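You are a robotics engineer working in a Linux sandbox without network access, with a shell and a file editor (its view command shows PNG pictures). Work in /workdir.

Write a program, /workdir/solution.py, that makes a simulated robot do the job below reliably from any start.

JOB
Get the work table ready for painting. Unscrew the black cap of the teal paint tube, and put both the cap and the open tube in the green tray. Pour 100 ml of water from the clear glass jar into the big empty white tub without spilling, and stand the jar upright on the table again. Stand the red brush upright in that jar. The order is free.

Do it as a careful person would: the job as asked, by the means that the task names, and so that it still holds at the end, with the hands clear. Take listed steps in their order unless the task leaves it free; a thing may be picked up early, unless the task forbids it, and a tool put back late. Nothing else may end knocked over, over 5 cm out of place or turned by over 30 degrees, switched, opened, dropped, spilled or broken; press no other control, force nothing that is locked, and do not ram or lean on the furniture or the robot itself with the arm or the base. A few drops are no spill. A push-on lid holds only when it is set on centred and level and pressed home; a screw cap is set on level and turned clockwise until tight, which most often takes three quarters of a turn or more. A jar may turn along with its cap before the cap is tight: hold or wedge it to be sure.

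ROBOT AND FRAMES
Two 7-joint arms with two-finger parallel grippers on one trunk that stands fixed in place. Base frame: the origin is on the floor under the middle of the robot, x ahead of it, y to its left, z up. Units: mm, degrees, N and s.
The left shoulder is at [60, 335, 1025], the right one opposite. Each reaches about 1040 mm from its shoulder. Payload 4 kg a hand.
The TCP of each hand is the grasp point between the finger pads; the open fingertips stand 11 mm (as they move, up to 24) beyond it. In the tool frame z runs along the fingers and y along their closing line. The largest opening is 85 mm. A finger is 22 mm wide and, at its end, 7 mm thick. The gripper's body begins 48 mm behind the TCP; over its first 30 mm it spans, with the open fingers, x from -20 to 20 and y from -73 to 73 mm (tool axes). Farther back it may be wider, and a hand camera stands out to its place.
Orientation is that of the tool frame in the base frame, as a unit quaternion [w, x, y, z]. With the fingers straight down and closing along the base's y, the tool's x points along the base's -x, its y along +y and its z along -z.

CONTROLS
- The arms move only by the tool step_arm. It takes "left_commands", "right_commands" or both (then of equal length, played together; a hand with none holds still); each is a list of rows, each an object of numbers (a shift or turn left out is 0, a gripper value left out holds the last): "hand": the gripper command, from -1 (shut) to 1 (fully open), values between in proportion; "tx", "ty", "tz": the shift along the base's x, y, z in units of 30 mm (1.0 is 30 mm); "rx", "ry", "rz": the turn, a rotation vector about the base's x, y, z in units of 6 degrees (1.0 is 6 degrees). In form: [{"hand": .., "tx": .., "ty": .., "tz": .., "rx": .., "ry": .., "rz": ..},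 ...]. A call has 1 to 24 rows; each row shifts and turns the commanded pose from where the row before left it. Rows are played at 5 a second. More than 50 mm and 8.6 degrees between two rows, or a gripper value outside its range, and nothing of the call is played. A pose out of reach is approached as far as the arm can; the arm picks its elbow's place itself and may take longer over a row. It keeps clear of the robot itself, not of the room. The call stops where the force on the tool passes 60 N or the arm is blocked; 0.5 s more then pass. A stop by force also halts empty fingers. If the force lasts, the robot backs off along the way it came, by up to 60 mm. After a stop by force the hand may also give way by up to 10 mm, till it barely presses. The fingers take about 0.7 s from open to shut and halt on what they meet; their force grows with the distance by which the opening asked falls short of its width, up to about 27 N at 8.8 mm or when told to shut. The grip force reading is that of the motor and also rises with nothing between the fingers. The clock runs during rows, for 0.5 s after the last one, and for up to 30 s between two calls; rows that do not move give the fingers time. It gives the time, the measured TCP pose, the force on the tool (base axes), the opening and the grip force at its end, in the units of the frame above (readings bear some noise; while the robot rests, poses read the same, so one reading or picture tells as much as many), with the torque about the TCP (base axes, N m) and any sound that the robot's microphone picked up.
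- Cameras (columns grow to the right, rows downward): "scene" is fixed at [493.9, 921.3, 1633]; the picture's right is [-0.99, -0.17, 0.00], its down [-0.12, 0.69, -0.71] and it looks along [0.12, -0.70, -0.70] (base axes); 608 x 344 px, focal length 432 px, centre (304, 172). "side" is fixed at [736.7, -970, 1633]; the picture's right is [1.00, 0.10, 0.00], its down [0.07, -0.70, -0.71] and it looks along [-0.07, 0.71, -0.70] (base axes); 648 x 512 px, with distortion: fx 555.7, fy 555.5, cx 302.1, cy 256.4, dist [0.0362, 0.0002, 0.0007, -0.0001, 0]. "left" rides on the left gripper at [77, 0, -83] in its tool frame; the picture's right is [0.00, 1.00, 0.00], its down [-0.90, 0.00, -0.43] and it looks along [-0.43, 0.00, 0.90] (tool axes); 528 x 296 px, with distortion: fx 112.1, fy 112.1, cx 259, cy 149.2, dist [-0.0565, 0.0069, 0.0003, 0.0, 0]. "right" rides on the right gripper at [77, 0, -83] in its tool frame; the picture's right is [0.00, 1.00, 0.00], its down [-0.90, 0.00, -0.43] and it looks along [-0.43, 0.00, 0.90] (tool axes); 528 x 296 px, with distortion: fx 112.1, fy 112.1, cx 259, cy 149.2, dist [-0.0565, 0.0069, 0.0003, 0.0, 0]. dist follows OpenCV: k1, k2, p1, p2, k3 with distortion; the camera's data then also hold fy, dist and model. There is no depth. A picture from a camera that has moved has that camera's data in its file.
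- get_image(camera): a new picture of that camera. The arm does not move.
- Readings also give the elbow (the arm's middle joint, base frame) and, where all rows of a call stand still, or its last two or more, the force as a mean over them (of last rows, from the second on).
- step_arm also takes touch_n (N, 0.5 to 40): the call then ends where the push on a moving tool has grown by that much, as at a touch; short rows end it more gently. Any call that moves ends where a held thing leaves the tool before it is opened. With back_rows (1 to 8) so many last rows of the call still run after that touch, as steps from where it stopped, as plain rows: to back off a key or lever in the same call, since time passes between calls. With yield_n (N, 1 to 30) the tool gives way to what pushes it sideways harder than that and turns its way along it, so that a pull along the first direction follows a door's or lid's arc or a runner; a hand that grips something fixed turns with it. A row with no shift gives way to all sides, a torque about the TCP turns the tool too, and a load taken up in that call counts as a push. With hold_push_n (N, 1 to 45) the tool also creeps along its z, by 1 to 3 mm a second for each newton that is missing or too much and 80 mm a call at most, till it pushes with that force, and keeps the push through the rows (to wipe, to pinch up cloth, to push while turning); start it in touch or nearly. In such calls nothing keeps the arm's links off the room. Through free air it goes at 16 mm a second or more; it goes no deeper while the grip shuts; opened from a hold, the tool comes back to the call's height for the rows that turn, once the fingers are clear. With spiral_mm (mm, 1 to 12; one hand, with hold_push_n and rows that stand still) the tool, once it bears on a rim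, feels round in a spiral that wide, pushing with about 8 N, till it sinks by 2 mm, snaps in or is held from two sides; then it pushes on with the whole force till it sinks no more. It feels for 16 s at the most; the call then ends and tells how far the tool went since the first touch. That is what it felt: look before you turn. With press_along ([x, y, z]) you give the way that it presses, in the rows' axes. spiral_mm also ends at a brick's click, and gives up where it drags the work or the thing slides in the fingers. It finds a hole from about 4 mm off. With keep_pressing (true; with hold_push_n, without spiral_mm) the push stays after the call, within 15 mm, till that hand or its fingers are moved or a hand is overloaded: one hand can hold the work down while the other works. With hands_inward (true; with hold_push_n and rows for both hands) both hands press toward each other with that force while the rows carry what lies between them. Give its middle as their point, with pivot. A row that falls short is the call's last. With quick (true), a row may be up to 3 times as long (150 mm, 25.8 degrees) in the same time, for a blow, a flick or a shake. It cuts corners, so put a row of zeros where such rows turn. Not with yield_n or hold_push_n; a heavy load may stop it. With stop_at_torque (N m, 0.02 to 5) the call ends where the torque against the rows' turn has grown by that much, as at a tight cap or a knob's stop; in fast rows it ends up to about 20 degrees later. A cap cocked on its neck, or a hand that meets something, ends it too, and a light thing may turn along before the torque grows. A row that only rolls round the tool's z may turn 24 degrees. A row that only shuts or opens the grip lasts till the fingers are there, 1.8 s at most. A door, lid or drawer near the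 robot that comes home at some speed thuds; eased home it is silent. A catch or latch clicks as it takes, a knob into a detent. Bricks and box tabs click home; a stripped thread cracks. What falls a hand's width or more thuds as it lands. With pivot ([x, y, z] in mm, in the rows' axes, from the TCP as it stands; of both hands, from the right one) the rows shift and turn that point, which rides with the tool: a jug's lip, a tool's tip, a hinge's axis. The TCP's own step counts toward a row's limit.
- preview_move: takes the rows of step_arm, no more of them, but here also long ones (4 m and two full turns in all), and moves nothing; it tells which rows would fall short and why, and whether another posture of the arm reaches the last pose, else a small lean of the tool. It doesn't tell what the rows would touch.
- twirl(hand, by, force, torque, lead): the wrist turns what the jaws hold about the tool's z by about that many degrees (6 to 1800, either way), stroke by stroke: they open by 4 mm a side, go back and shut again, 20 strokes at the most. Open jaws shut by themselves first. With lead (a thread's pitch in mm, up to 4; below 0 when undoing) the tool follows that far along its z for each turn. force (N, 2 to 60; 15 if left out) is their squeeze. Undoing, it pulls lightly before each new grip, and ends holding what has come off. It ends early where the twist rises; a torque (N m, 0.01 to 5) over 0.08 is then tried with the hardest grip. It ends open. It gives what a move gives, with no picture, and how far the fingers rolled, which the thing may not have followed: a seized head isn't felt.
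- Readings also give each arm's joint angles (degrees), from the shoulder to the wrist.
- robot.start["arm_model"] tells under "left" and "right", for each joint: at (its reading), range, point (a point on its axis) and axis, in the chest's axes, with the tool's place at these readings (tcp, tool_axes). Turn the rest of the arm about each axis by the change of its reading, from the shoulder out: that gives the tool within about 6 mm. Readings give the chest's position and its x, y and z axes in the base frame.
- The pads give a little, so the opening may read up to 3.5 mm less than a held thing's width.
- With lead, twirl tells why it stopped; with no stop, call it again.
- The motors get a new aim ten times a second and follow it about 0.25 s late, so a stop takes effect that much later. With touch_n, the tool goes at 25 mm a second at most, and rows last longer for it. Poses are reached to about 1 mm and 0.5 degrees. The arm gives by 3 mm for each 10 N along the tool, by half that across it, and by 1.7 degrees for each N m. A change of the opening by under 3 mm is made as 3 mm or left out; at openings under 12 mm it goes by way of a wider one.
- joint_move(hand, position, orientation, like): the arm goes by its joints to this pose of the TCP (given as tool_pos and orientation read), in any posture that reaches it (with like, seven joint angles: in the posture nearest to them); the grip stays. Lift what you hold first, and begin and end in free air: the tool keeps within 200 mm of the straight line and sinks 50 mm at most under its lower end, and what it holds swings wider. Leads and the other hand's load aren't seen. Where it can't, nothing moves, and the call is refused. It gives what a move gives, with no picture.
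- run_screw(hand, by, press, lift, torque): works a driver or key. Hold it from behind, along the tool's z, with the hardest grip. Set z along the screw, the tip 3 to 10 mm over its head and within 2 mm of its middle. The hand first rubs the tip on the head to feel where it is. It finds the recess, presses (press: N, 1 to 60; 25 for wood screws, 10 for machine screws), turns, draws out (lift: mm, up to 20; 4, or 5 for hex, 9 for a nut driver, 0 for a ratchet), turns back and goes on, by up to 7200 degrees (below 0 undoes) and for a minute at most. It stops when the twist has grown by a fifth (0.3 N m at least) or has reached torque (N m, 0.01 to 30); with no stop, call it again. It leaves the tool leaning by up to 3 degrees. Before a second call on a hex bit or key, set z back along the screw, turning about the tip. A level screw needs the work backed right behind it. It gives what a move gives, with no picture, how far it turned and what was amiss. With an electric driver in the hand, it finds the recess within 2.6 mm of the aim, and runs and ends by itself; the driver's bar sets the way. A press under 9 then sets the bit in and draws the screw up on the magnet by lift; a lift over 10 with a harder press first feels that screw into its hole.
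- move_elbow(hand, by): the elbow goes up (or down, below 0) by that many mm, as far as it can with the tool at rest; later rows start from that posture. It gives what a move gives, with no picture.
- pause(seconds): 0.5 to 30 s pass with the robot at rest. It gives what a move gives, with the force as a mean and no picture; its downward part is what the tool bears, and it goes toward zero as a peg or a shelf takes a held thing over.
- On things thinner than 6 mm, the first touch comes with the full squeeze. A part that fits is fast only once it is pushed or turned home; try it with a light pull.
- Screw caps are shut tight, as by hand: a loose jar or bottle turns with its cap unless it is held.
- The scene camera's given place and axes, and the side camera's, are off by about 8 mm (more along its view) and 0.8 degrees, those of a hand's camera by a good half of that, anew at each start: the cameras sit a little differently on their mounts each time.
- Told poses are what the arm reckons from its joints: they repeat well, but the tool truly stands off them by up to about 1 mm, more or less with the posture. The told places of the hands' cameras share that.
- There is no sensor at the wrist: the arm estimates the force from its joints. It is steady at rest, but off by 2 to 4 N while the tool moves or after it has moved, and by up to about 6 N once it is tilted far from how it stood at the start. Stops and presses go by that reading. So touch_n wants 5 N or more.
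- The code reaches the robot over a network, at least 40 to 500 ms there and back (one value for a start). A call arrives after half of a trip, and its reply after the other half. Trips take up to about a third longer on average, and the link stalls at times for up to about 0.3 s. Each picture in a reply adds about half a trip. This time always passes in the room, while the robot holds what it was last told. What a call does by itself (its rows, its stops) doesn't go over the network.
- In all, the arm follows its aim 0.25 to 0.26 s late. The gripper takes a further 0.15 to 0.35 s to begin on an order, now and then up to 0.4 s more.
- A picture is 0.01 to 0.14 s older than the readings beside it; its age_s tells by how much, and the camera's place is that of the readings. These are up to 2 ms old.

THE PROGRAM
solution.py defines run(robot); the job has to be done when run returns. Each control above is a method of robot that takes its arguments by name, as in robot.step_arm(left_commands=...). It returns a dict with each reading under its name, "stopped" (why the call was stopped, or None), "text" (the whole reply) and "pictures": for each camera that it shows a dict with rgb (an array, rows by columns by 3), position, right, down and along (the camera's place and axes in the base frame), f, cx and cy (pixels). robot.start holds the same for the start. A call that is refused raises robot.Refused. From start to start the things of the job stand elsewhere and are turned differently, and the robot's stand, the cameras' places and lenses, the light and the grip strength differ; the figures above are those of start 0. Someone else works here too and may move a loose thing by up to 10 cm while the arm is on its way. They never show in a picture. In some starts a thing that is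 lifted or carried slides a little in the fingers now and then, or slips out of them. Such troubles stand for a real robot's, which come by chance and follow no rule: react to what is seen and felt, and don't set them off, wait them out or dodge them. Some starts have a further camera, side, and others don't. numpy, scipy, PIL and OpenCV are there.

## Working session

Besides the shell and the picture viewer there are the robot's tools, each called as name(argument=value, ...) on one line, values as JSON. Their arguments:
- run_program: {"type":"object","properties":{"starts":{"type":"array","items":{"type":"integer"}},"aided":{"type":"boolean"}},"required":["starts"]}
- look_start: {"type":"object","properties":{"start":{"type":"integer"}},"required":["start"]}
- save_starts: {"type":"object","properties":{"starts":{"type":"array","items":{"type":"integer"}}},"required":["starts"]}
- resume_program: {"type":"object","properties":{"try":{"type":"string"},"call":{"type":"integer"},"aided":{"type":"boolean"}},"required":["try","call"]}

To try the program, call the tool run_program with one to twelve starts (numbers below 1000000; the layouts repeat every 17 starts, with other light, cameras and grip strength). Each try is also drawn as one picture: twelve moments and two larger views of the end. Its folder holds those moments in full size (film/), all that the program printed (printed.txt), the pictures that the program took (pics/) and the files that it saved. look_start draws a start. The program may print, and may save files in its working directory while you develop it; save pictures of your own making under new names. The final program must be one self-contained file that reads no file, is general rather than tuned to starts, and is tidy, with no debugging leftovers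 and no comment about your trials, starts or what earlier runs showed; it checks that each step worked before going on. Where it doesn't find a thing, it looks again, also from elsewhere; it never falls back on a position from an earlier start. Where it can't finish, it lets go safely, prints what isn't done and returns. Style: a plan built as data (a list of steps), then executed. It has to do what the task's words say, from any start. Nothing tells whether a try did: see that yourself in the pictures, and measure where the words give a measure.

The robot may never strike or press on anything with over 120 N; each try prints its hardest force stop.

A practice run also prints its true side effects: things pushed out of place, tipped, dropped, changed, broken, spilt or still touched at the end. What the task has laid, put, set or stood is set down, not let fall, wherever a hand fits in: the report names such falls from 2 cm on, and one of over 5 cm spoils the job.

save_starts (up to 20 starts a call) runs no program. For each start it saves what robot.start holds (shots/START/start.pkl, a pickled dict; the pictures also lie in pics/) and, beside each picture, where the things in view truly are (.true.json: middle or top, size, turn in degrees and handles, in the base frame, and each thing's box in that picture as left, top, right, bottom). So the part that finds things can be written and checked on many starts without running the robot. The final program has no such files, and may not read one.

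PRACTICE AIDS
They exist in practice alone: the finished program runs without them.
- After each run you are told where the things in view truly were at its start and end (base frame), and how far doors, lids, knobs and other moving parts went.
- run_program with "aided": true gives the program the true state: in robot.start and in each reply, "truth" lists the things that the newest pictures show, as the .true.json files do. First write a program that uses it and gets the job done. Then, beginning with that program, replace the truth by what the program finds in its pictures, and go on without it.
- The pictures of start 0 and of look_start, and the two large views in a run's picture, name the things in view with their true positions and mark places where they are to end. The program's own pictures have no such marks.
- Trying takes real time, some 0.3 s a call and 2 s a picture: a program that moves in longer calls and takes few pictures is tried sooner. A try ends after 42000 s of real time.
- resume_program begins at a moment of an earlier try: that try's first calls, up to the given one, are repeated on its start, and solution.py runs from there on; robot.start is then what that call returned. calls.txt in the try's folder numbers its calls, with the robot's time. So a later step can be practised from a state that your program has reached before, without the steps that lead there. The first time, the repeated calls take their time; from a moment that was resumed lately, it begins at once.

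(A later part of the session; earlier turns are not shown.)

View /workdir/v/a.png

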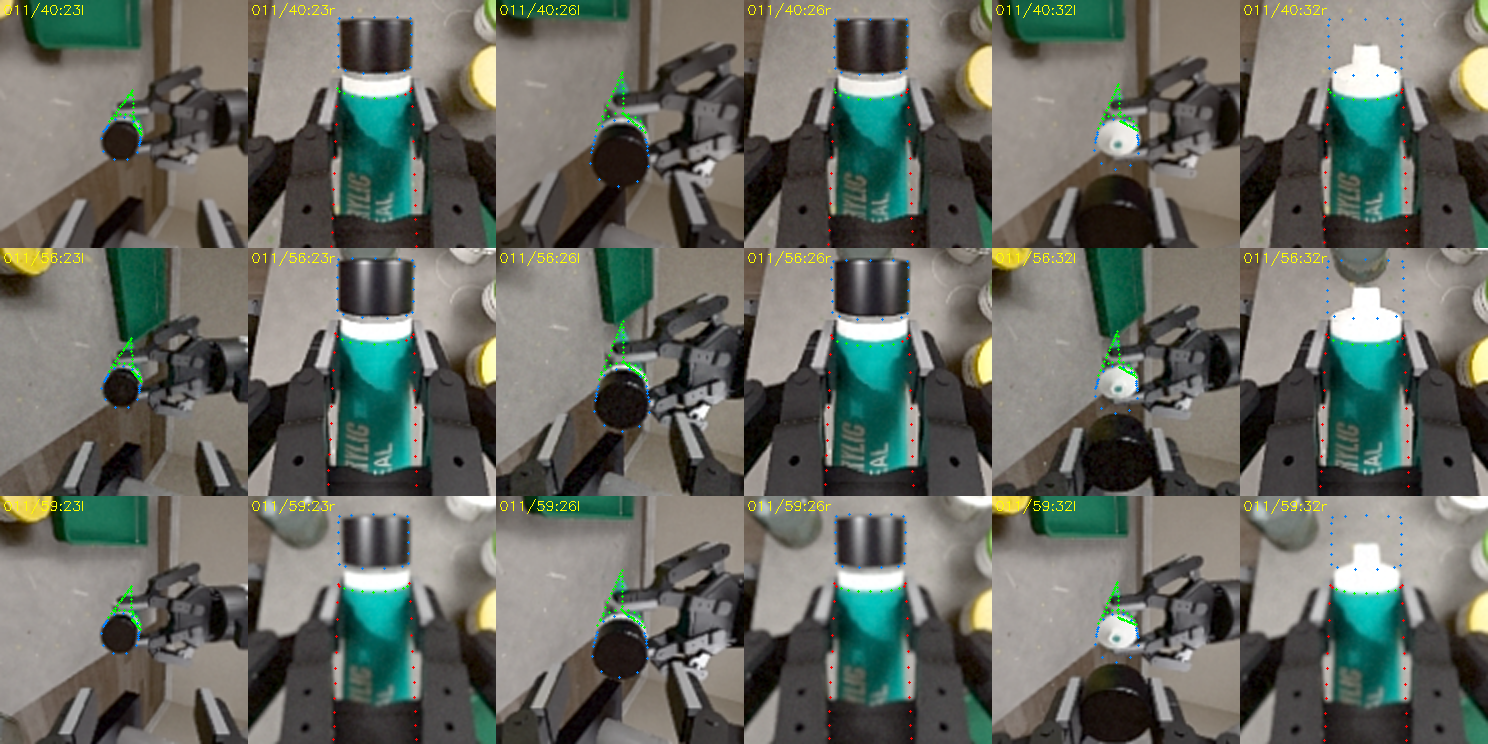

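```bash
cd /workdir && wc -l src/*.py *.py | tail -50 && cat src/a_geom.py src/b_view.py
```

```text
   134 src/a_geom.py
   224 src/b_view.py
    85 src/c_fit.py
   266 src/d_find.py
   139 src/e_arms.py
    48 src/f_pour.py
   607 src/g_job.py
    67 base0.py
    12 crops.py
    34 data.py
    30 dev.py
     9 dry.py
     4 e1.py
    46 e10.py
    12 e11.py
    29 e12.py
    18 e13.py
    17 e14.py
    29 e15.py
    18 e16.py
    14 e2.py
    12 e3.py
    15 e4.py
    15 e5.py
    11 e6.py
    35 e7.py
    12 e8.py
    12 e9.py
    13 ev.py
   173 fake.py
    43 kin.py
    15 mont.py
     9 plot.py
  1529 solution.py
     8 sub.py
    19 t1.py
    23 t2.py
     6 t3.py
    16 t4.py
    35 t5.py
    24 t6.py
    12 t7.py
     3 t8.py
    61 tail.py
    60 truth.py
  4003 total
"""Gets the work table ready for painting: opens the teal tube, pours 100 ml, stands the brush in the jar."""
from collections import namedtuple
from itertools import product

import cv2
import numpy as np
from scipy.optimize import brentq, least_squares
from scipy.spatial.transform import Rotation, Slerp

UP = np.array([0.0, 0.0, 1.0])
HANDS = ("left", "right")

# Sizes and heights in mm.
TABLE = 740.0
TRAY_LENGTH, TRAY_WIDTH, TRAY_FLOOR, TRAY_RIM = 300.0, 250.0, TABLE + 7, TABLE + 35
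TUB_RADIUS, TUB_OPENING, TUB_TOP = 88.0, 65.0, TABLE + 158
JAR_RADIUS, JAR_BORE, JAR_HEIGHT, JAR_FLOOR = 39.5, 36.5, 100.0, 7.0
TUBE_TAIL, TUBE_SHOULDER, TUBE_RADIUS = 75.0, 52.0, 19.3
CAP_SEAT, CAP_LENGTH, CAP_RADIUS = 63.0, 24.5, 18.5
BRUSH_LENGTH, POT_RADIUS, POT_TOP = 216.0, 38.5, TABLE + 55

# How the things are held: from the tube's middle, from the brush's upper end, and over the jar's foot.
TUBE_HOLD, BRUSH_HOLD, JAR_HOLD = 43.0, 55.0, 58.0
JAR_TILT = 70.0

# The last part of a way down, which is felt for, and the room kept under a load that may slide in the fingers.
GAP, SLIDE = 12.0, 50.0

Thing = namedtuple("Thing", "place axis quality water", defaults=(1.0, None))


class Setback(Exception):
    """A check has failed; the step may be tried again."""


class Pose(namedtuple("Pose", "place axes")):
    """Where a hand's TCP is, and its tool axes as columns."""

    def shifted(self, by):
        return Pose(self.place + by, self.axes)

    def raised(self, by):
        return self.shifted(by * UP)

    def backed(self, by):
        return self.shifted(-by * self.axes[:, 2])

    def above(self, z):
        return self.raised(max(z - self.place[2], 0))

    def own(self, thing):
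        """A thing as told in the tool's axes."""
        return thing._replace(place=(thing.place - self.place) @ self.axes, axis=thing.axis @ self.axes)

    def carrying(self, thing):
        """Where a thing is that is told in the tool's axes."""
        return thing._replace(place=self.place + self.axes @ thing.place, axis=self.axes @ thing.axis)


def unit(v):
    v = np.asarray(v, float)
    return v / np.linalg.norm(v, axis=-1, keepdims=True)


def turn(axis, degrees):
    return cv2.Rodrigues(unit(axis) * np.radians(degrees))[0]


def level(heading, rising=0.0):
    """The unit vector that points along a heading, and upwards by rising degrees."""
    a, b = np.broadcast_arrays(np.radians(heading), np.radians(rising))
    return np.stack([np.cos(a) * np.cos(b), np.sin(a) * np.cos(b), np.sin(b)], -1)


def heading_of(v):
    return float(np.degrees(np.arctan2(v[1], v[0])))


def wrap(degrees):
    return (degrees + 180.0) % 360.0 - 180.0


def at(xy, z):
    xy = np.asarray(xy, float)[..., :2]
    return np.concatenate([xy, np.broadcast_to(z, xy.shape[:-1])[..., None]], -1)


def apart(a, b):
    """The distance as seen from above."""
    return np.linalg.norm(np.asarray(a)[..., :2] - np.asarray(b)[..., :2], axis=-1)


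def soft(x, zero, one):
    return np.clip((x - zero) / (one - zero), 0, 1)


def attitude(heading, tilt):
    """Tool axes: fingers swung up from straight down by tilt towards heading, the camera on that side."""
    return turn(UP, heading) @ turn([0, 1, 0], -tilt) @ np.diag([1.0, -1.0, -1.0])


def ring(centre, radius, count=48):
    return centre[..., None, :] + radius * level(np.arange(count) * 360.0 / count)


def angle(a, b):
    return float(np.degrees(np.arccos(np.clip(a @ b, -1, 1))))


def aligning(a, b):
    """The smallest turn that takes one unit vector to another."""
    return turn(np.cross(a, b) + 1e-12, angle(a, b))


def pose_for(held, place, axis, axes):
    """The pose, as near to axes as can be, that brings a held thing to a place and axis."""
    axes = aligning(axes @ held.axis, axis) @ axes
    return Pose(place - axes @ held.place, axes)


def clearance(points, obstacles):
    """The least distance from points to upright cylinders (x, y, radius, top)."""
    aside = apart(points[:, None], obstacles) - obstacles[:, 2]
    return np.maximum(aside, points[:, 2:] - obstacles[:, 3]).min(initial=np.inf)


def inside(tray, points):
    """How far points lie inside the tray's rim."""
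    offset = at(points, TABLE) - tray.place
    return np.minimum(TRAY_LENGTH / 2 - np.abs(offset @ tray.axis), TRAY_WIDTH / 2 - np.abs(offset @ np.cross(UP, tray.axis)))


def floor_under(tray, place):
    return TRAY_FLOOR if tray and inside(tray, place) > 0 else TABLE
# ---------------------------------------------------------------- pictures

# How a hand camera differs from what is told: the error of its mount (mm, degrees) and its colour cast.
Camera = namedtuple("Camera", "error cast", defaults=(np.zeros(6), np.zeros(3)))


class View:
    """A picture of a hand camera, corrected for that camera's errors."""

    def __init__(self, hand, picture, camera, opening):
        self.hand, self.opening = hand, opening
        self.rgb = np.asarray(picture["rgb"]).astype(np.float32)
        self.told_place = np.array(picture["position"], float)
        self.told_axes = Rotation.from_matrix(
            np.array([picture["right"], picture["down"], picture["along"]], float).T).as_matrix()
        self.focal = np.array([picture["f"], picture.get("fy", picture["f"])], float)
        self.centre = np.array([picture["cx"], picture["cy"]], float) - 0.5
        self.dist = np.array(picture.get("dist", np.zeros(5)), float)
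        self.mount(camera.error)
        self.balance(camera.cast)

    def mount(self, error):
        self.place = self.told_place + self.told_axes @ error[:3]
        self.axes = self.told_axes @ cv2.Rodrigues(np.radians(error[3:]))[0]

    def balance(self, cast):
        """Makes the pictures of the tones by which things are told apart; the table's grey is neutral in them."""
        r, g, b = np.moveaxis(np.log(cv2.GaussianBlur(self.rgb, (0, 0), 0.7) * np.exp(-cast, dtype=np.float32) + 8), -1, 0)
        self.tones = {"light": g, "dark": -g, "white": g + 0.7 * soft(g, 5.25, 5.56),
                      "green": g - r, "plain": r - g, "blue": b - r,
                      "red": np.maximum(r - g - 0.5 * np.maximum(g - b - 0.3, 0), 0),
                      "teal": soft(g - r, 0.2, 1.2) * soft(g - b, 0.22, 0.1),
                      "tray": soft(g - r, 0.3, 0.8) * soft(g - b, 0.1, 0.2) * soft(g - b, 0.7, 0.5)}

    def _distort(self, p):
        k1, k2, p1, p2, k3 = self.dist
        x, y = p[..., 0], p[..., 1]
        r2 = x * x + y * y
        k = 1 + r2 * (k1 + r2 * (k2 + r2 * k3))
        return np.stack([x * k + 2 * p1 * x * y + p2 * (r2 + 2 * x * x),
                         y * k + p1 * (r2 + 2 * y * y) + 2 * p2 * x * y], -1)

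    def project(self, points):
        c = (np.asarray(points, float) - self.place) @ self.axes
        flat = np.clip(c[..., :2] / np.maximum(c[..., 2:], 1e-3), -5, 5)
        return self._distort(flat) * self.focal + self.centre

    def bearings(self, pixels):
        """Unit vectors towards pixels, in the camera's own axes."""
        seen = (np.asarray(pixels, float) - self.centre) / self.focal
        p = seen.copy()
        for _ in range(25):
            p += 0.7 * (seen - self._distort(p))
        return unit(np.concatenate([p, np.ones_like(p[..., :1])], -1))

    def rays(self, pixels):
        return self.bearings(pixels) @ self.axes.T

    def on_plane(self, pixels, z):
        d = self.rays(pixels)
        return self.place + d * ((z - self.place[2]) / np.minimum(d[..., 2], -1e-3))[..., None]

    def shows(self, pixels):
        """Whether pixels lie in the picture and clear of the camera's own gripper."""
        h, w = self.rgb.shape[:2]
        inside = (pixels[..., 0] > 2) & (pixels[..., 0] < w - 3) & (pixels[..., 1] > 2) & (pixels[..., 1] < h - 3)
        x, y = np.moveaxis((pixels - self.centre) / self.focal, -1, 0)
        pad = 0.0042 * self.opening
        return inside & (y < np.interp(np.abs(x), [pad - 0.04, pad, pad + 0.2, 1.0, 1.9], [0.65, 0.1, 0.1, 0.42, 1.35]))

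    def sample(self, pixels, tone=None):
        image = self.tones.get(tone, self.rgb)
        flat = np.asarray(pixels, np.float32).reshape(-1, 2)
        padded = np.zeros((-(-len(flat) // 1024) * 1024, 2), np.float32)
        padded[:len(flat)] = flat
        values = cv2.remap(image, padded.reshape(-1, 1024, 2), None, cv2.INTER_CUBIC, borderMode=cv2.BORDER_REPLICATE)
        return values.reshape(len(padded), -1)[:len(flat)].reshape(pixels.shape[:-1] + image.shape[2:])


class Plan:
    """A grid on the table; pictures are laid on it as seen from above."""

    def __init__(self, low, high, step):
        self.low, self.step = np.array(low, float), step
        self.xy = np.stack(np.meshgrid(np.arange(low[0], high[0], step), np.arange(low[1], high[1], step)), -1)

    def points(self, z):
        return np.concatenate([self.xy, np.full_like(self.xy[..., :1], z)], -1)

    def place(self, cells):
        return self.low + self.step * np.asarray(cells, float)

    def lay(self, view, z, tone=None, steepest=70.0):
        """The picture on the plane at height z, and the cells that it shows well."""
        points = self.points(z)
        pixels = view.project(points)
        steep = unit(view.place - points)[..., 2] > np.cos(np.radians(steepest))
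        return view.sample(pixels, tone), view.shows(pixels) & steep

    def blend(self, views, z, tone):
        """A tone on the plane at height z, as the mean of the views that show it."""
        images, good = map(np.array, zip(*[self.lay(view, z, tone) for view in views]))
        return ((images * good).sum(0) / np.maximum(good.sum(0), 1)).astype(np.float32)

    def offsets(self, reach):
        steps = np.arange(-(reach // self.step), reach // self.step + 1) * self.step
        return np.stack(np.meshgrid(steps, steps), -1).astype(np.float32)

    def mean(self, image, inner, outer):
        """The mean of an image over a ring round each cell."""
        distance = np.linalg.norm(self.offsets(outer), axis=-1)
        kernel = ((distance >= inner) & (distance <= outer)).astype(np.float32)
        return cv2.filter2D(image, -1, kernel / kernel.sum())

    def discs(self, views, z, tone, step, radius):
        """For each cell, how clearly the views agree on a disc round it in which a tone is higher by step."""
        slopes = count = 0
        for view in views:
            image, good = self.lay(view, z, tone)
            slope = np.stack(np.gradient(image)[::-1], -1)
            size = np.linalg.norm(slope, axis=-1) + 1e-6
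            slopes, count = slopes + slope * (good * np.tanh(3 * size / step) / size)[..., None], count + good
        slopes = (slopes / np.maximum(count, 0.4 * len(views))[..., None]).astype(np.float32)
        offsets = self.offsets(radius + 2 * self.step)
        weights = np.exp(-((np.linalg.norm(offsets, axis=-1) - radius) / self.step) ** 2)
        kernel = -offsets * (weights / weights.sum() / radius)[..., None]
        return sum(cv2.filter2D(slopes[..., k], -1, kernel[..., k]) for k in (0, 1))

    def peaks(self, image, count, spacing):
        """The places of the highest maxima."""
        image, places = image.copy(), []
        for _ in range(count):
            places.append(self.xy.reshape(-1, 2)[image.argmax()])
            image[apart(self.xy, places[-1]) < spacing] = -np.inf
        return places


def peak(values, k):
    """The place of a maximum between samples."""
    a, b, c = values[k - 1], values[k], values[k + 1]
    return k + 0.5 * (a - c) / min(a - 2 * b + c, -1e-9)


def matches(views):
    """Spots on the table that two views share: (view, view, pixel, pixel)."""
    plan, half, reach = Plan((330, -620), (1150, 620), 2.5), 7, 14
    laid = []
    for view in views:
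        image, good = plan.lay(view, TABLE + 15, steepest=58.0)
        image = cv2.GaussianBlur(image, (0, 0), 0.8)
        laid.append((image, cv2.erode(good.astype(np.uint8), np.ones((2 * half + 1,) * 2), borderValue=0)))
    found = []
    for i, (first, good_first) in enumerate(laid):
        grey = np.sqrt(np.maximum(first.mean(2), 1))
        corners = cv2.goodFeaturesToTrack(grey, 160, 0.002, 6, mask=good_first, blockSize=7)
        for x, y in ([] if corners is None else corners[:, 0].astype(int)):
            patch = first[y - half:y + half + 1, x - half:x + half + 1]
            x0, y0 = max(x - half - reach, 0), max(y - half - reach, 0)
            for j, (second, good_second) in enumerate(laid):
                if j == i or not good_second[y, x]:
                    continue
                score = cv2.matchTemplate(second[y0:y + half + reach + 1, x0:x + half + reach + 1], patch,
                                          cv2.TM_CCOEFF_NORMED)
                v, u = np.unravel_index(score.argmax(), score.shape)
                if score[v, u] < 0.85 or not (0 < u < score.shape[1] - 1 and 0 < v < score.shape[0] - 1):
                    continue
                other = (x0 + half + peak(score[v], u), y0 + half + peak(score[:, u], v))
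                found.append((i, j, views[i].project(at(plan.place((x, y)), TABLE + 15)),
                              views[j].project(at(plan.place(other), TABLE + 15))))
    return found


def mount_errors(views):
    """How the hand cameras really sit on their mounts: rays to the same spot have to meet, most on the table."""
    found = matches(views)
    errors, usual = np.zeros(12), np.tile([4, 4, 8, 0.5, 0.5, 0.5], 2)
    if len(found) < 100:
        return errors.reshape(2, 6), 0
    index = np.array([m[:2] for m in found])
    bearings = np.array([m[2:] for m in found])
    bearings = np.concatenate([bearings, bearings[..., :1]], -1)
    for n, view in enumerate(views):
        bearings[index == n] = view.bearings(bearings[index == n][:, :2])

    def meeting(errors):
        """Per match: by how many pixels the rays miss, the height at which they meet, and its pixels per mm."""
        for view in views:
            view.mount(errors.reshape(2, 6)[HANDS.index(view.hand)])
        places = np.array([v.place for v in views])[index]
        a, b = np.einsum("nkij,nkj->kni", np.array([v.axes for v in views])[index], bearings)
        base, normal = places[:, 1] - places[:, 0], np.cross(a, b)
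        spread = np.hypot(np.linalg.norm(np.cross(base, a), axis=1), np.linalg.norm(np.cross(base, b), axis=1))
        sine = np.linalg.norm(normal, axis=1) + 1e-6
        height = places[:, 0, 2] + a[:, 2] * (np.cross(base, b) * normal).sum(1) / sine ** 2
        focal = views[0].focal[0]
        return -focal * (base * normal).sum(1) / spread, height, focal * sine / 450

    def residuals(errors, on_table):
        miss, height, gain = meeting(errors)
        return np.r_[miss, ((height - TABLE) * gain)[on_table], 0.3 * errors / usual]

    on_table = np.zeros(len(found), bool)
    for scale, band in ((1.5, 0), (0.5, 7), (0.3, 4), (0.25, 3), (0.25, 0)):
        errors = least_squares(residuals, errors, loss="cauchy", f_scale=scale, x_scale=usual, args=(on_table,)).x
        miss, height, gain = meeting(errors)
        on_table = (np.abs(height - TABLE) < band) & (np.abs(miss) < 0.6) & (gain > 0.06)
    return errors.reshape(2, 6), int((np.abs(miss) < 0.5).sum())


def colour_cast(views):
    """The cast of one camera, from the grey of the table before the robot."""
    laid = [Plan((470, -220), (720, 200), 8).lay(view, TABLE) for view in views]
    colours = np.log(np.maximum(np.concatenate([image[good] for image, good in laid]), 1))
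    return np.clip(np.median(colours - colours[:, 1:2], 0), -0.2, 0.2)


def calibrate(views):
    """Corrects the views; gives each hand's camera and the number of matches that agree with them."""
    errors, agreeing = mount_errors(views)
    cameras = {hand: Camera(error, colour_cast([view for view in views if view.hand == hand]))
               for hand, error in zip(HANDS, errors)}
    for view in views:
        view.balance(cameras[view.hand].cast)
    return cameras, agreeing
```

```bash
cd /workdir && cat src/c_fit.py
```

```text
# ---------------------------------------------------------------- fitting outlines

def climb(score, start, reach, rounds=8):
    """The best numbers near start, for a score that rates many guesses at once; and their score."""
    best, reach = np.array(start, float), np.array(reach, float)
    counts = np.where(reach == 0, 1, 5 if np.count_nonzero(reach) < 4 else 3)
    grid = np.stack(np.meshgrid(*[np.linspace(-1, 1, n) for n in counts]), -1).reshape(-1, len(best))
    for _ in range(rounds):
        guesses = best + grid * reach
        scores = score(guesses)
        best, reach = guesses[scores.argmax()], reach * (0.55 if counts.max() == 5 else 0.7)
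    return best, float(scores.max())


def best_of(fits):
    return max(fits, key=lambda fit: fit[1], default=(None, 0.0))


def evidence(views, measure, needed=0.8):
    """The mean of measure(view) -> (values, pixels) over the points that the views show; less where too few do."""
    total = count = 0.0
    for view in views:
        values, pixels = measure(view)
        shown = view.shows(pixels)
        total, count = total + (values * shown).sum(-1), count + shown.sum(-1)
    return total / np.maximum(count, max(needed, len(views) / 3) * shown.shape[-1])


def outline(views, tone, step, curves, closed=True, either=-1.0):
    """From -1 to 1: how clearly a tone is higher by step inside the curves(view) than outside.

    Where it is lower instead, that counts by the share either."""
    def measure(view):
        pixels = view.project(curves(view))
        along = np.roll(pixels, -1, -2) - np.roll(pixels, 1, -2) if closed else np.gradient(pixels, axis=-2)
        out = 1.3 * unit(along[..., ::-1] * [1, -1] + 1e-9)
        out *= np.sign((out * (pixels - pixels.mean(-2, keepdims=True))).sum((-1, -2), keepdims=True))
        rise = np.tanh((view.sample(pixels - out, tone) - view.sample(pixels + out, tone)) / step)
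        return np.where(rise > 0, rise, -either * rise), pixels
    return evidence(views, measure)


def filling(views, tone, points):
    """The mean of a tone at points."""
    def measure(view):
        pixels = view.project(points)
        return view.sample(pixels, tone), pixels
    return evidence(views, measure)


def redder(view, points, axis):
    """How much redder than their surroundings the points of a thin rod are."""
    across = unit(np.cross(axis[..., None, :], view.place - points))
    red = [view.sample(view.project(points + offset * across), "red") for offset in (-12, -2, 2, 12)]
    around = np.maximum(red[0], red[3])
    return (np.tanh((red[1] - around) / 0.6) + np.tanh((red[2] - around) / 0.6)) / 2, view.project(points)


def line(start, end, count):
    return start[..., None, :] + (end - start)[..., None, :] * np.linspace(0, 1, count)[:, None]


def arc(view, centre, axis, radius, far=False):
    """The part of a ring round an axis that faces a camera, or else the rest of it."""
    side = unit(np.cross(axis, view.place - centre) + 1e-9)
    near = np.cross(side, axis)
    edge = np.arccos(np.minimum(radius / np.maximum(((view.place - centre) * near).sum(-1), 1e-3), 0.95))
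    angles = (np.where(far, np.pi - edge, edge)[..., None] * np.linspace(-1, 1, 11))[..., None]
    near = near * np.where(far, -1.0, 1.0)[..., None]
    return centre[..., None, :] + radius * (np.cos(angles) * near[..., None, :] + np.sin(angles) * side[..., None, :])


def joined(a, b, count):
    """The closed curve that two curves make with straight lines between their ends."""
    return np.concatenate([a, line(a[..., -1, :], b[..., -1, :], count)[..., 1:-1, :],
                           b[..., ::-1, :], line(b[..., 0, :], a[..., 0, :], count)[..., 1:-1, :]], -2)


def cylinder(view, base, axis, length, radius, free_base=True):
    """The outline of a cylinder; a base that is not free adjoins something as thick."""
    ahead = ((view.place - base) * axis).sum(-1)
    return joined(arc(view, base, axis, radius, (ahead < 0) & free_base),
                  arc(view, base + np.asarray(length)[..., None] * axis, axis, radius, ahead > length), 10)
```

```bash
cd /workdir && cat src/d_find.py
```

```text
# ---------------------------------------------------------------- finding the things

# From where to where along y each hand can take things.
LEFT_REACH, RIGHT_REACH = (-380, 480), (-620, 440)

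# The cap is black, or shines with the ceiling's light, but is never green: its tone, step and share on each floor.
CAP_LOOKS = {TABLE: ("dark", 0.8, 0.5), TRAY_FLOOR: ("plain", 0.4, -1.0)}


def area(known, size, step, y=(-660, 600)):
    """The plan to search for a thing of a size: round where it was last seen, or else all that can be reached."""
    if known is None:
        return Plan((330, y[0]), (1050, y[1]), step)
    return Plan(known.place[:2] - 110 - size, known.place[:2] + 110 + size, step)


def last_seen(known):
    return [known.place[:2]] if known else []


def tray_rim(centre, heading, inset=0.0):
    along, across = (TRAY_LENGTH / 2 - inset) * level(heading), (TRAY_WIDTH / 2 - inset) * level(heading + 90)
    sides = (along, across), (-across, along), (-along, -across), (across, -along)
    return np.concatenate([line(centre + a + 0.88 * b, centre + a - 0.88 * b, 12) for a, b in sides], -2)


def find_tray(views, known=None):
    def score(g):
        rim = tray_rim(at(g, TRAY_RIM), g[:, 2])
        return (outline(views, "tray", 0.5, lambda view: rim)
                + 0.5 * filling(views, "tray", tray_rim(at(g, TRAY_RIM), g[:, 2], 12)))

    plan = area(known, 220, 6)
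    spots = plan.peaks(plan.mean(plan.blend(views, TRAY_RIM, "tray"), 0, 150), 1, 0)
    if known:
        spots += [known.place[:2], *ring(known.place, 70, 6)[:, :2]]
    headings = heading_of(known.axis) + np.array([-15, 0, 15]) if known else range(0, 180, 30)
    g, quality = best_of(climb(score, [*spot, heading], [24, 24, 12]) for spot in spots for heading in headings)
    return Thing(at(g, TABLE), level(g[2]), quality) if quality > 0.52 else None


def find_tub(views, known=None):
    def score(g):
        top = at(g, TUB_TOP)
        return (outline(views, "white", 0.4, lambda view: ring(top, TUB_RADIUS))
                - outline(views, "white", 0.2, lambda view: ring(top, TUB_OPENING))) / 2

    plan = area(known, TUB_RADIUS + 15, 5)
    rings = plan.discs(views, TUB_TOP, "white", 0.4, TUB_RADIUS) - plan.discs(views, TUB_TOP, "white", 0.2, TUB_OPENING)
    g, quality = best_of(climb(score, spot, [8, 8]) for spot in plan.peaks(rings, 3, 40) + last_seen(known))
    return Thing(at(g, TABLE), UP, quality) if quality > 0.3 else None


def tube_score(views, centre, axis, flat, capped):
    """How well a tube fits; its crimped tail lies along flat."""
    def body(view):
        shoulder = arc(view, centre + TUBE_SHOULDER * axis, axis, TUBE_RADIUS)
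        half = 27 * flat * np.sign(((shoulder[..., -1, :] - shoulder[..., 0, :]) * flat).sum(-1, keepdims=True))
        return joined(line(centre - TUBE_TAIL * axis - half, centre - TUBE_TAIL * axis + half, 9), shoulder, 14)

    def cap(view):
        return cylinder(view, centre + CAP_SEAT * axis, axis, CAP_LENGTH, CAP_RADIUS, False)

    teal = outline(views, "teal", 0.6, body)
    return (teal + 0.6 * outline(views, "dark", 1.0, cap)) / 1.6 if capped else teal


def find_tube(views, known=None, floor=TABLE, capped=True):
    """The teal tube lying on the table or in the tray."""
    def score(g):
        return tube_score(views, at(g, floor + 14), level(g[:, 2], 5), level(g[:, 2] + 90), capped)

    plan = area(known, 110, 4)
    fits = [climb(score, [*known.place[:2], heading_of(known.axis)], [8, 8, 6])] if known else []
    teal = plan.blend(views, floor + 20, "teal")
    for spot in plan.peaks(plan.mean(teal, 0, 45), 2, 110):
        weights = teal * (teal > 0.35) * (apart(plan.xy, spot) < 110)
        if weights.sum() > 40:
            middle = np.average(plan.xy.reshape(-1, 2), 0, weights.ravel())
            way = np.linalg.eigh(np.cov(plan.xy.reshape(-1, 2).T, aweights=weights.ravel()))[1][:, 1]
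            fits += [climb(score, [*(middle + 14 * w), heading_of(w)], [10, 10, 8]) for w in (way, -way)]
    g, quality = best_of(fits)
    return Thing(at(g, floor + 14), level(g[2], 5), quality) if quality > 0.3 else None


def surface_score(views, middle):
    """How well the bluish disc of the water fits."""
    return outline(views, "blue", 0.12, lambda view: ring(middle, JAR_BORE))


def find_jar(views, known=None, water=62.0):
    """The jar by its bluish water and greenish glass; water is about the height of the water over the table."""
    def score(g):
        foot, surface = at(g, TABLE), at(g, TABLE + g[:, 2])
        coloured = soft(np.abs(filling(views, "green", ring(surface, 22, 12)) - 0.1), 0.12, 0.3)
        return (surface_score(views, surface)
                + 0.5 * outline(views, "green", 0.08, lambda view: cylinder(view, foot, UP, JAR_HEIGHT, JAR_RADIUS))
                + 0.5 * outline(views, "dark", 0.25, lambda view: cylinder(view, foot, UP, g[:, 2], JAR_RADIUS))
                - coloured - 0.1 * soft(np.abs(g[:, 2] - water), 0, 6)) / 2

    plan = area(known, JAR_RADIUS + 15, 4)
    discs = (plan.discs(views, TABLE + water, "blue", 0.12, JAR_BORE)
             + 0.5 * plan.discs(views, TABLE + JAR_HEIGHT, "green", 0.08, JAR_RADIUS))
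    spots = plan.peaks(discs, 4 if known else 10, 30) + last_seen(known)
    g, quality = best_of(climb(score, [*spot, water], [8, 8, 8], 3) for spot in spots)
    g, quality = climb(score, g, [3, 3, 4], 5)
    return Thing(at(g, TABLE), UP, quality, g[2]) if quality > 0.1 else None


def water_height(view, jar):
    """How high the water stands over the jar's foot; measured down from the rim, so that the camera's errors cancel."""
    shifts = np.arange(-8, 8, 0.1)
    feet = jar.place + np.outer(shifts, UP)
    front = JAR_BORE * level(heading_of(view.place - jar.place) + np.linspace(-45, 45, 40)) + JAR_HEIGHT * UP
    rim = (outline([view], "light", 0.3, lambda _: feet[:, None] + front, closed=False)
           - outline([view], "green", 0.3, lambda _: feet[:, None] + front, closed=False))
    return jar.water + shifts[surface_score([view], feet + jar.water * UP).argmax()] - shifts[rim.argmax()]


def rod_score(views, start, end):
    return evidence(views, lambda view: redder(view, line(start, end, 20), unit(end - start)), 0.8 * min(len(views), 2))


def handle_end(views, start, axis, quality):
    """Where the red handle ends, going from start along axis."""
    points = line(start, start + 150 * axis, 151)
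    profile = evidence(views, lambda view: redder(view, points[:, None], axis))
    return points[np.cumsum(profile - 0.4 * quality).argmax()]


def standing_brush(views, known):
    def rod(g):
        return at(g, 890), unit(at(g[..., 2:], 1))

    def score(g):
        middle, axis = rod(g)
        return rod_score(views, middle - 40 * axis, middle + 45 * axis) - soft(axis[:, 2], 0.92, 0.6)

    plan = area(known, 60, 5, LEFT_REACH)
    rods = line(plan.points(875), plan.points(905), 3)
    spots = plan.peaks(evidence(views, lambda view: redder(view, rods, UP), 1.6), 6, 30)
    if known:
        spots.append((known.place - 70 * known.axis)[:2])
    g, _ = best_of(climb(score, [*spot, 0, 0], [8, 8, 0.12, 0.12], 5) for spot in spots)
    g, quality = climb(score, g, [2, 2, 0.05, 0.05])
    middle, axis = rod(g)
    return Thing(handle_end(views, middle, axis, quality), axis, quality)


def lying_brush(views, known):
    """Of the red handle's two ends, the free one has no tan bristles beyond it."""
    def score(g):
        return rod_score(views, at(g, TABLE + 5) - 60 * level(g[:, 2]), at(g, TABLE + 5) + 60 * level(g[:, 2]))

    plan = area(known, 150, 3, LEFT_REACH)
    red = plan.blend(views, TABLE + 5, "red")
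    spots = plan.peaks(plan.mean(np.minimum(red - cv2.medianBlur(cv2.medianBlur(red, 5), 5), 0.5), 0, 40), 5, 60)
    g, _ = best_of(climb(score, [*spot, heading], [14, 14, 10], 4) for spot in spots for heading in range(0, 180, 20))
    g, quality = climb(score, g, [2, 2, 2])
    ends = [(handle_end(views, at(g, TABLE + 5), way, quality), way) for way in level(g[2] + np.array([0, 180]))]
    end, axis = max(ends, key=lambda end: filling(views, "blue", line(end[0] + 42 * end[1], end[0] + 54 * end[1], 6)))
    return Thing(end, axis, quality)


def find_brush(views, known=None):
    """The red brush, standing in something or lying on the table: its place is that of the handle's end."""
    fits = (finder(views, known) for finder in (standing_brush, lying_brush))
    return next((brush for brush in fits if brush.quality > 0.42), None)


def cap_fits(views, spot, floor):
    """The cap standing, and lying on its side, as they fit best near a spot."""
    tone, step, either = CAP_LOOKS[floor]

    def score(base, axis):
        return outline(views, tone, step, lambda view: cylinder(view, base, axis, CAP_LENGTH, CAP_RADIUS), either=either)

    def lying(g):
        return score(at(g, floor + CAP_RADIUS) - CAP_LENGTH / 2 * level(g[:, 2]), level(g[:, 2]))

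    g, quality = climb(lambda g: score(at(g, floor), UP), spot, [10, 10], 5)
    yield Thing(at(g, floor + CAP_LENGTH / 2), UP, quality), quality
    g, quality = best_of(climb(lying, [*g, heading], [5, 5, 30], 5) for heading in (0, 90))
    yield Thing(at(g, floor + CAP_RADIUS), level(g[2]), quality), quality - 0.04


def find_cap(views, known, tray, obstacles):
    """The loose cap, on the table or in the tray and clear of what else stands there."""
    plan, fits = area(None, CAP_RADIUS, 4, RIGHT_REACH), []
    for floor, (tone, step, _) in CAP_LOOKS.items():
        for spot in last_seen(known) or plan.peaks(plan.discs(views, floor + 16, tone, step, CAP_RADIUS), 12, 30):
            if floor_under(tray, spot) == floor and clearance(at(spot, floor)[None], obstacles) > 3:
                fits += cap_fits(views, spot, floor)
    cap, quality = best_of(fits)
    return cap if quality > 0.1 else None


def find_pots(views):
    """The middles of the lids of the paint pots."""
    plan = Plan((450, -350), (950, 400), 5)
    spots = plan.peaks(plan.discs(views, POT_TOP, "white", 0.4, POT_RADIUS), 8, 60)
    fits = [climb(lambda g: outline(views, "white", 0.4, lambda view: ring(at(g, POT_TOP), POT_RADIUS)), spot, [8, 8], 4)
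            for spot in spots]
    return [g for g, quality in fits if quality > 0.3]


def find_held_tube(views, expected, flat, capped):
    """The tube between the fingers, where it may have slid or swung; flat is their closing line."""
    normal = np.cross(expected.axis, flat)

    def tube(g):
        axis = unit(expected.axis + g[:, 3:4] * normal + g[:, 4:5] * flat)
        return expected.place + g[:, :3] @ [expected.axis, normal, flat] + TUBE_HOLD * (expected.axis - axis), axis

    def score(g):
        return tube_score(views, *tube(g), flat, capped)

    g, quality = best_of(climb(score, [along, 0, 0, swing, 0], [3, 3, 1, 0.06, 0], 3)
                         for along in (-18, -9, 0, 9, 18) for swing in (-0.3, -0.15, 0, 0.15, 0.3))
    g, quality = climb(score, g, [1.5, 1.5, 1, 0.03, 0.02])
    return Thing(*(x[0] for x in tube(g[None])), quality) if quality > 0.25 else None


def find_held_jar(views, expected, water):
    """The jar between the fingers, where it may have slid down."""
    feet = expected.place - np.outer(np.arange(-6, JAR_HOLD + 8), UP)
    scores = surface_score(views, feet + water * UP)
    return Thing(feet[scores.argmax()], UP, scores.max()) if scores.max() > 0.1 else None


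def find_held_brush(views, expected, pose):
    """The brush hanging from the fingers, between whose pads it may have swung."""
    closing = pose.axes[:, 1]
    across = np.cross(closing, expected.axis)

    def rod(g):
        return pose.place + g[:, :2] @ [across, closing], unit(expected.axis + g[:, 2:] * across)

    def score(g):
        held, axis = rod(g)
        return rod_score(views, held - 20 * axis, held - 80 * axis)

    g, quality = best_of(climb(score, [0, 0, swing], [4, 0, 0.05], 4) for swing in np.arange(-4, 5) / 10)
    held, axis = (x[0] for x in rod(g[None]))
    return Thing(held + BRUSH_HOLD * axis, axis, quality) if quality > 0.25 else None


def brush_in_jar(views, jar):
    """The brush, if it stands out of the jar's mouth."""
    def rod(g):
        return at(jar.place[:2] + g[:, :2], TABLE + JAR_HEIGHT), unit(at(g[:, 2:], 1))

    def score(g):
        mouth, axis = rod(g)
        return rod_score(views, mouth, mouth + 95 * axis)

    g, quality = best_of(climb(score, [*(28 * way), *(lean * way)], [6, 6, 0.1, 0.1], 5)
                         for way in level(np.arange(0, 360, 30))[:, :2] for lean in (0.2, 0.5))
    mouth, axis = (x[0] for x in rod(g[None]))
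    outside = BRUSH_LENGTH - (JAR_HEIGHT - JAR_FLOOR) / axis[2]
    return Thing(mouth + outside * axis, axis, quality) if quality > 0.3 else None


FINDERS = {"tray": find_tray, "tub": find_tub, "tube": find_tube, "cap": find_cap, "jar": find_jar, "brush": find_brush}
```

```bash
cd /workdir && cat src/e_arms.py src/f_pour.py
```

```text
# ---------------------------------------------------------------- moving

def eased(paths, speed, spin, ease):
    """Row by row, the poses along each hand's path; the hands keep time and start and stop gently."""
    tracks = {}
    for hand, path in paths.items():
        places = np.array([pose.place for pose in path])
        turns = Rotation.from_matrix([pose.axes for pose in path])
        efforts = np.maximum(np.linalg.norm(np.diff(places, axis=0), axis=1) / speed,
                             np.degrees((turns[1:] * turns[:-1].inv()).magnitude()) / spin)
        tracks[hand] = np.r_[0, np.cumsum(efforts + 1e-3)], places, turns
    count = int(np.ceil(max(times[-1] for times, _, _ in tracks.values())))
    shares = np.clip(np.arange(1 - ease, count + ease) / count, 0, 1)

    def smooth(values):
        return np.convolve(values, np.ones(ease) / ease, "valid")

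    poses = {}
    for hand, (times, places, turns) in tracks.items():
        track = np.stack([smooth(np.interp(shares * times[-1], times, column)) for column in places.T], -1)
        axes = Slerp(times, turns)(np.clip(smooth(shares), 0, 1) * times[-1]).as_matrix()
        poses[hand] = [Pose(*pair) for pair in zip(track, axes)]
    return poses


def row(start, end):
    spin = np.degrees(Rotation.from_matrix(end.axes @ start.axes.T).as_rotvec())
    return dict(zip(("tx", "ty", "tz", "rx", "ry", "rz"), map(float, np.r_[(end.place - start.place) / 30, spin / 6])))


class Arms:
    """The robot's controls, with its latest readings."""

    def __init__(self, robot):
        self.robot, self.readings = robot, dict(robot.start)
        self.cameras = {hand: Camera() for hand in HANDS}

    def call(self, control, **arguments):
        try:
            reply = getattr(self.robot, control)(**arguments)
        except self.robot.Refused as refusal:
            raise Setback(f"{control} was refused: {refusal}") from None
        self.readings.update(reply)
        return reply

    def pose(self, hand):
        axes = Rotation.from_quat(np.roll(self.readings[hand + "_orientation"], -1)).as_matrix()
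        return Pose(np.array(self.readings[hand + "_tool_pos"], float), axes)

    def opening(self, hand):
        return self.readings[hand + "_gripper_width"]

    def posture(self, hand):
        return [float(a) for a in self.readings[hand + "_joint angles"]]

    def look(self, hand):
        picture = self.call("get_image", camera=hand)["pictures"][hand]
        return View(hand, picture, self.cameras[hand], self.opening(hand))

    def grip(self, hand, opening):
        self.call("step_arm", **{hand + "_commands": [{"hand": opening / 42.5 - 1}]})

    def play(self, poses, openings=None, **options):
        """Goes through poses, one a row; tells why it was stopped, if it was."""
        rows = {hand: [row(*pair) for pair in zip(track, track[1:])] for hand, track in poses.items()}
        for hand, opening in (openings or {}).items():
            rows[hand][0]["hand"] = opening / 42.5 - 1
        for first in range(0, max(map(len, rows.values())), 24):
            commands = {hand + "_commands": part[first:first + 24] for hand, part in rows.items()}
            stopped = self.call("step_arm", **commands, **options)["stopped"]
            if stopped:
                return stopped
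        return None

    def move(self, speed=48.0, spin=8.0, ease=2, openings=None, **paths):
        """Moves one hand or both through free air."""
        stopped = self.play(eased({hand: [self.pose(hand), *path] for hand, path in paths.items()}, speed, spin, ease),
                            openings)
        for hand, path in paths.items():
            if np.linalg.norm(self.pose(hand).place - path[-1].place) > 8:
                raise Setback(f"the {hand} hand fell short ({stopped})")

    def feel(self, hand, goal, force, speed=5.0):
        """Moves slowly till the hand gets there or touches something; tells how far off it ended."""
        self.play(eased({hand: [self.pose(hand), goal]}, speed, 2.0, 1), touch_n=force)
        return float(np.linalg.norm(self.pose(hand).place - goal.place))

    def roll(self, hand, wrist):
        """Rolls a hand about its fingers till the last joint stands at an angle."""
        pose, by = self.pose(hand), wrist - self.posture(hand)[6]
        self.move(**{hand: [Pose(pose.place, pose.axes @ turn(UP, by * k / 4)) for k in (1, 2, 3, 4)]}, spin=16)

    def swing(self, hand, goal, posture):
        """Goes to a pose by the joints, to end in a posture that leaves room for what follows."""
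        orientation = np.roll(Rotation.from_matrix(goal.axes).as_quat(), 1)
        self.call("joint_move", hand=hand, position=goal.place.tolist(), orientation=orientation.tolist(), like=posture)
        if np.linalg.norm(self.pose(hand).place - goal.place) > 10:
            raise Setback(f"the {hand} arm did not get to its posture")


# ---------------------------------------------------------------- room and reach

SHOULDERS = {"left": np.array([60.0, 335.0, 1025.0]), "right": np.array([60.0, -335.0, 1025.0])}
UPPER_ARM, FOREARM, WRIST = 420.0, 310.0, 310.0


def reaches(hand, pose):
    """Whether an arm gets to a pose without being stretched, folded or bent too far at the wrist."""
    line_to_wrist = pose.backed(WRIST).place - SHOULDERS[hand]
    span = np.linalg.norm(line_to_wrist)
    if not 270 < span < UPPER_ARM + FOREARM - 12:
        return False
    play = np.degrees(np.arccos((span ** 2 + FOREARM ** 2 - UPPER_ARM ** 2) / (2 * span * FOREARM)))
    return angle(line_to_wrist / span, pose.axes[:, 2]) < 108 + 0.5 * play


def hovering(pose):
    """Where a hand stops to look before it sets something down."""
    return pose.raised(120).backed(20)


def hand_points(pose, opening):
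    """Points on the outside of the gripper."""
    half = opening / 2
    tip = np.sqrt(57 ** 2 - (half - 5) ** 2) - 32
    sections = (11, half + 8, tip), (11, half + 10, -10), (14, half + 22, -30), (20, half + 31, -48), (20, half + 31, -78)
    fingers = [(a * x, b * y, z) for x, y, z in sections for a in (-1, 1) for b in (-1, -0.5, 0.5, 1) if z < -40 or abs(b) == 1]
    body = [ring(z * UP, 43, 12) for z in (-85, -120, -160, -200, -250)]
    return pose.place + np.concatenate([fingers, *body]) @ pose.axes.T


def choose(options, what):
    """The best of (merit, option)."""
    options = list(options)
    if not options:
        raise Setback(f"no way to {what} is in reach")
    return max(options, key=lambda option: option[0])[1]


# ---------------------------------------------------------------- pouring

WANTED, SHORTFALL = 100.0, 13.0
ML_PER_MM = np.pi * JAR_BORE ** 2 / 1000
POUR = dict(side=1, ahead=0.0, beyond=15.0, rise=7, hold=7, flow=0.6, held_back=0.5)


def tilts(first, last):
    """The jar's tilt row by row: from just short of spilling on to last, a rest, and briskly back."""
    steps = np.r_[first, np.linspace(first, last, POUR["rise"] + 1), np.full(POUR["hold"], last),
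                  last - 8.0 * np.arange(1, 7), last - 48.0]
    return np.convolve(np.maximum(steps, 0), [0.5, 0.5], "valid")


def outflow(water, track):
    """The millilitres that run over the lip, as over a weir, while the jar follows a track of tilts."""
    depth = JAR_HEIGHT - JAR_FLOOR
    x = (np.arange(40) + 0.5) / 20 * JAR_BORE
    strips = 2 * np.sqrt(x * (2 * JAR_BORE - x)) * JAR_BORE / 20 / 1000
    heads = np.linspace(0, 30, 16)
    left = start = (water - JAR_FLOOR) * ML_PER_MM
    for tilt in np.radians(np.interp(np.arange(0, len(track) - 1, 0.25), np.arange(len(track)), track)) + 1e-3:
        holds = np.clip(depth + heads[:, None] / np.cos(tilt) - x * np.tan(tilt), 0, depth) @ strips
        head = max(np.interp(left, holds + 1e-6 * heads, heads) - POUR["held_back"], 0)
        left -= 0.05 * POUR["flow"] * np.pi / 2 * np.sqrt(9810 * JAR_BORE / np.sin(tilt)) * head ** 2 / 1000
    return start - left


def pouring_tilts(water, millilitres):
    """The track of tilts that pours so much from a jar whose water stands so high."""
    first = np.degrees(np.arctan((JAR_HEIGHT - water) / JAR_BORE)) - 10
    try:
        return tilts(first, brentq(lambda last: outflow(water, tilts(first, last)) - millilitres, first, 88, xtol=0.05))
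    except ValueError:
        raise Setback("the jar holds too little water") from None


def pouring_pose(held, tub, tilt):
    """The right hand's pose with the jar tilted so far and its lip low over the tub's mouth."""
    heading = heading_of(tub.place - SHOULDERS["right"])
    way = level(heading + 90 * POUR["side"])
    upright = pose_for(held, np.zeros(3), UP, attitude(heading + POUR["side"] * POUR["ahead"], JAR_TILT))
    tipped = turn(np.cross(UP, way), tilt)
    lip = at(tub.place + POUR["beyond"] * way, TUB_TOP + JAR_HEIGHT * np.cos(np.radians(tilt)) + 16)
    pose = Pose(lip + tipped @ (upright.place - JAR_HEIGHT * UP - JAR_RADIUS * way), tipped @ upright.axes)
    return pose.raised(max(TUB_TOP + 12 - hand_points(pose, 2 * JAR_RADIUS)[:, 2].min(), 0))
```

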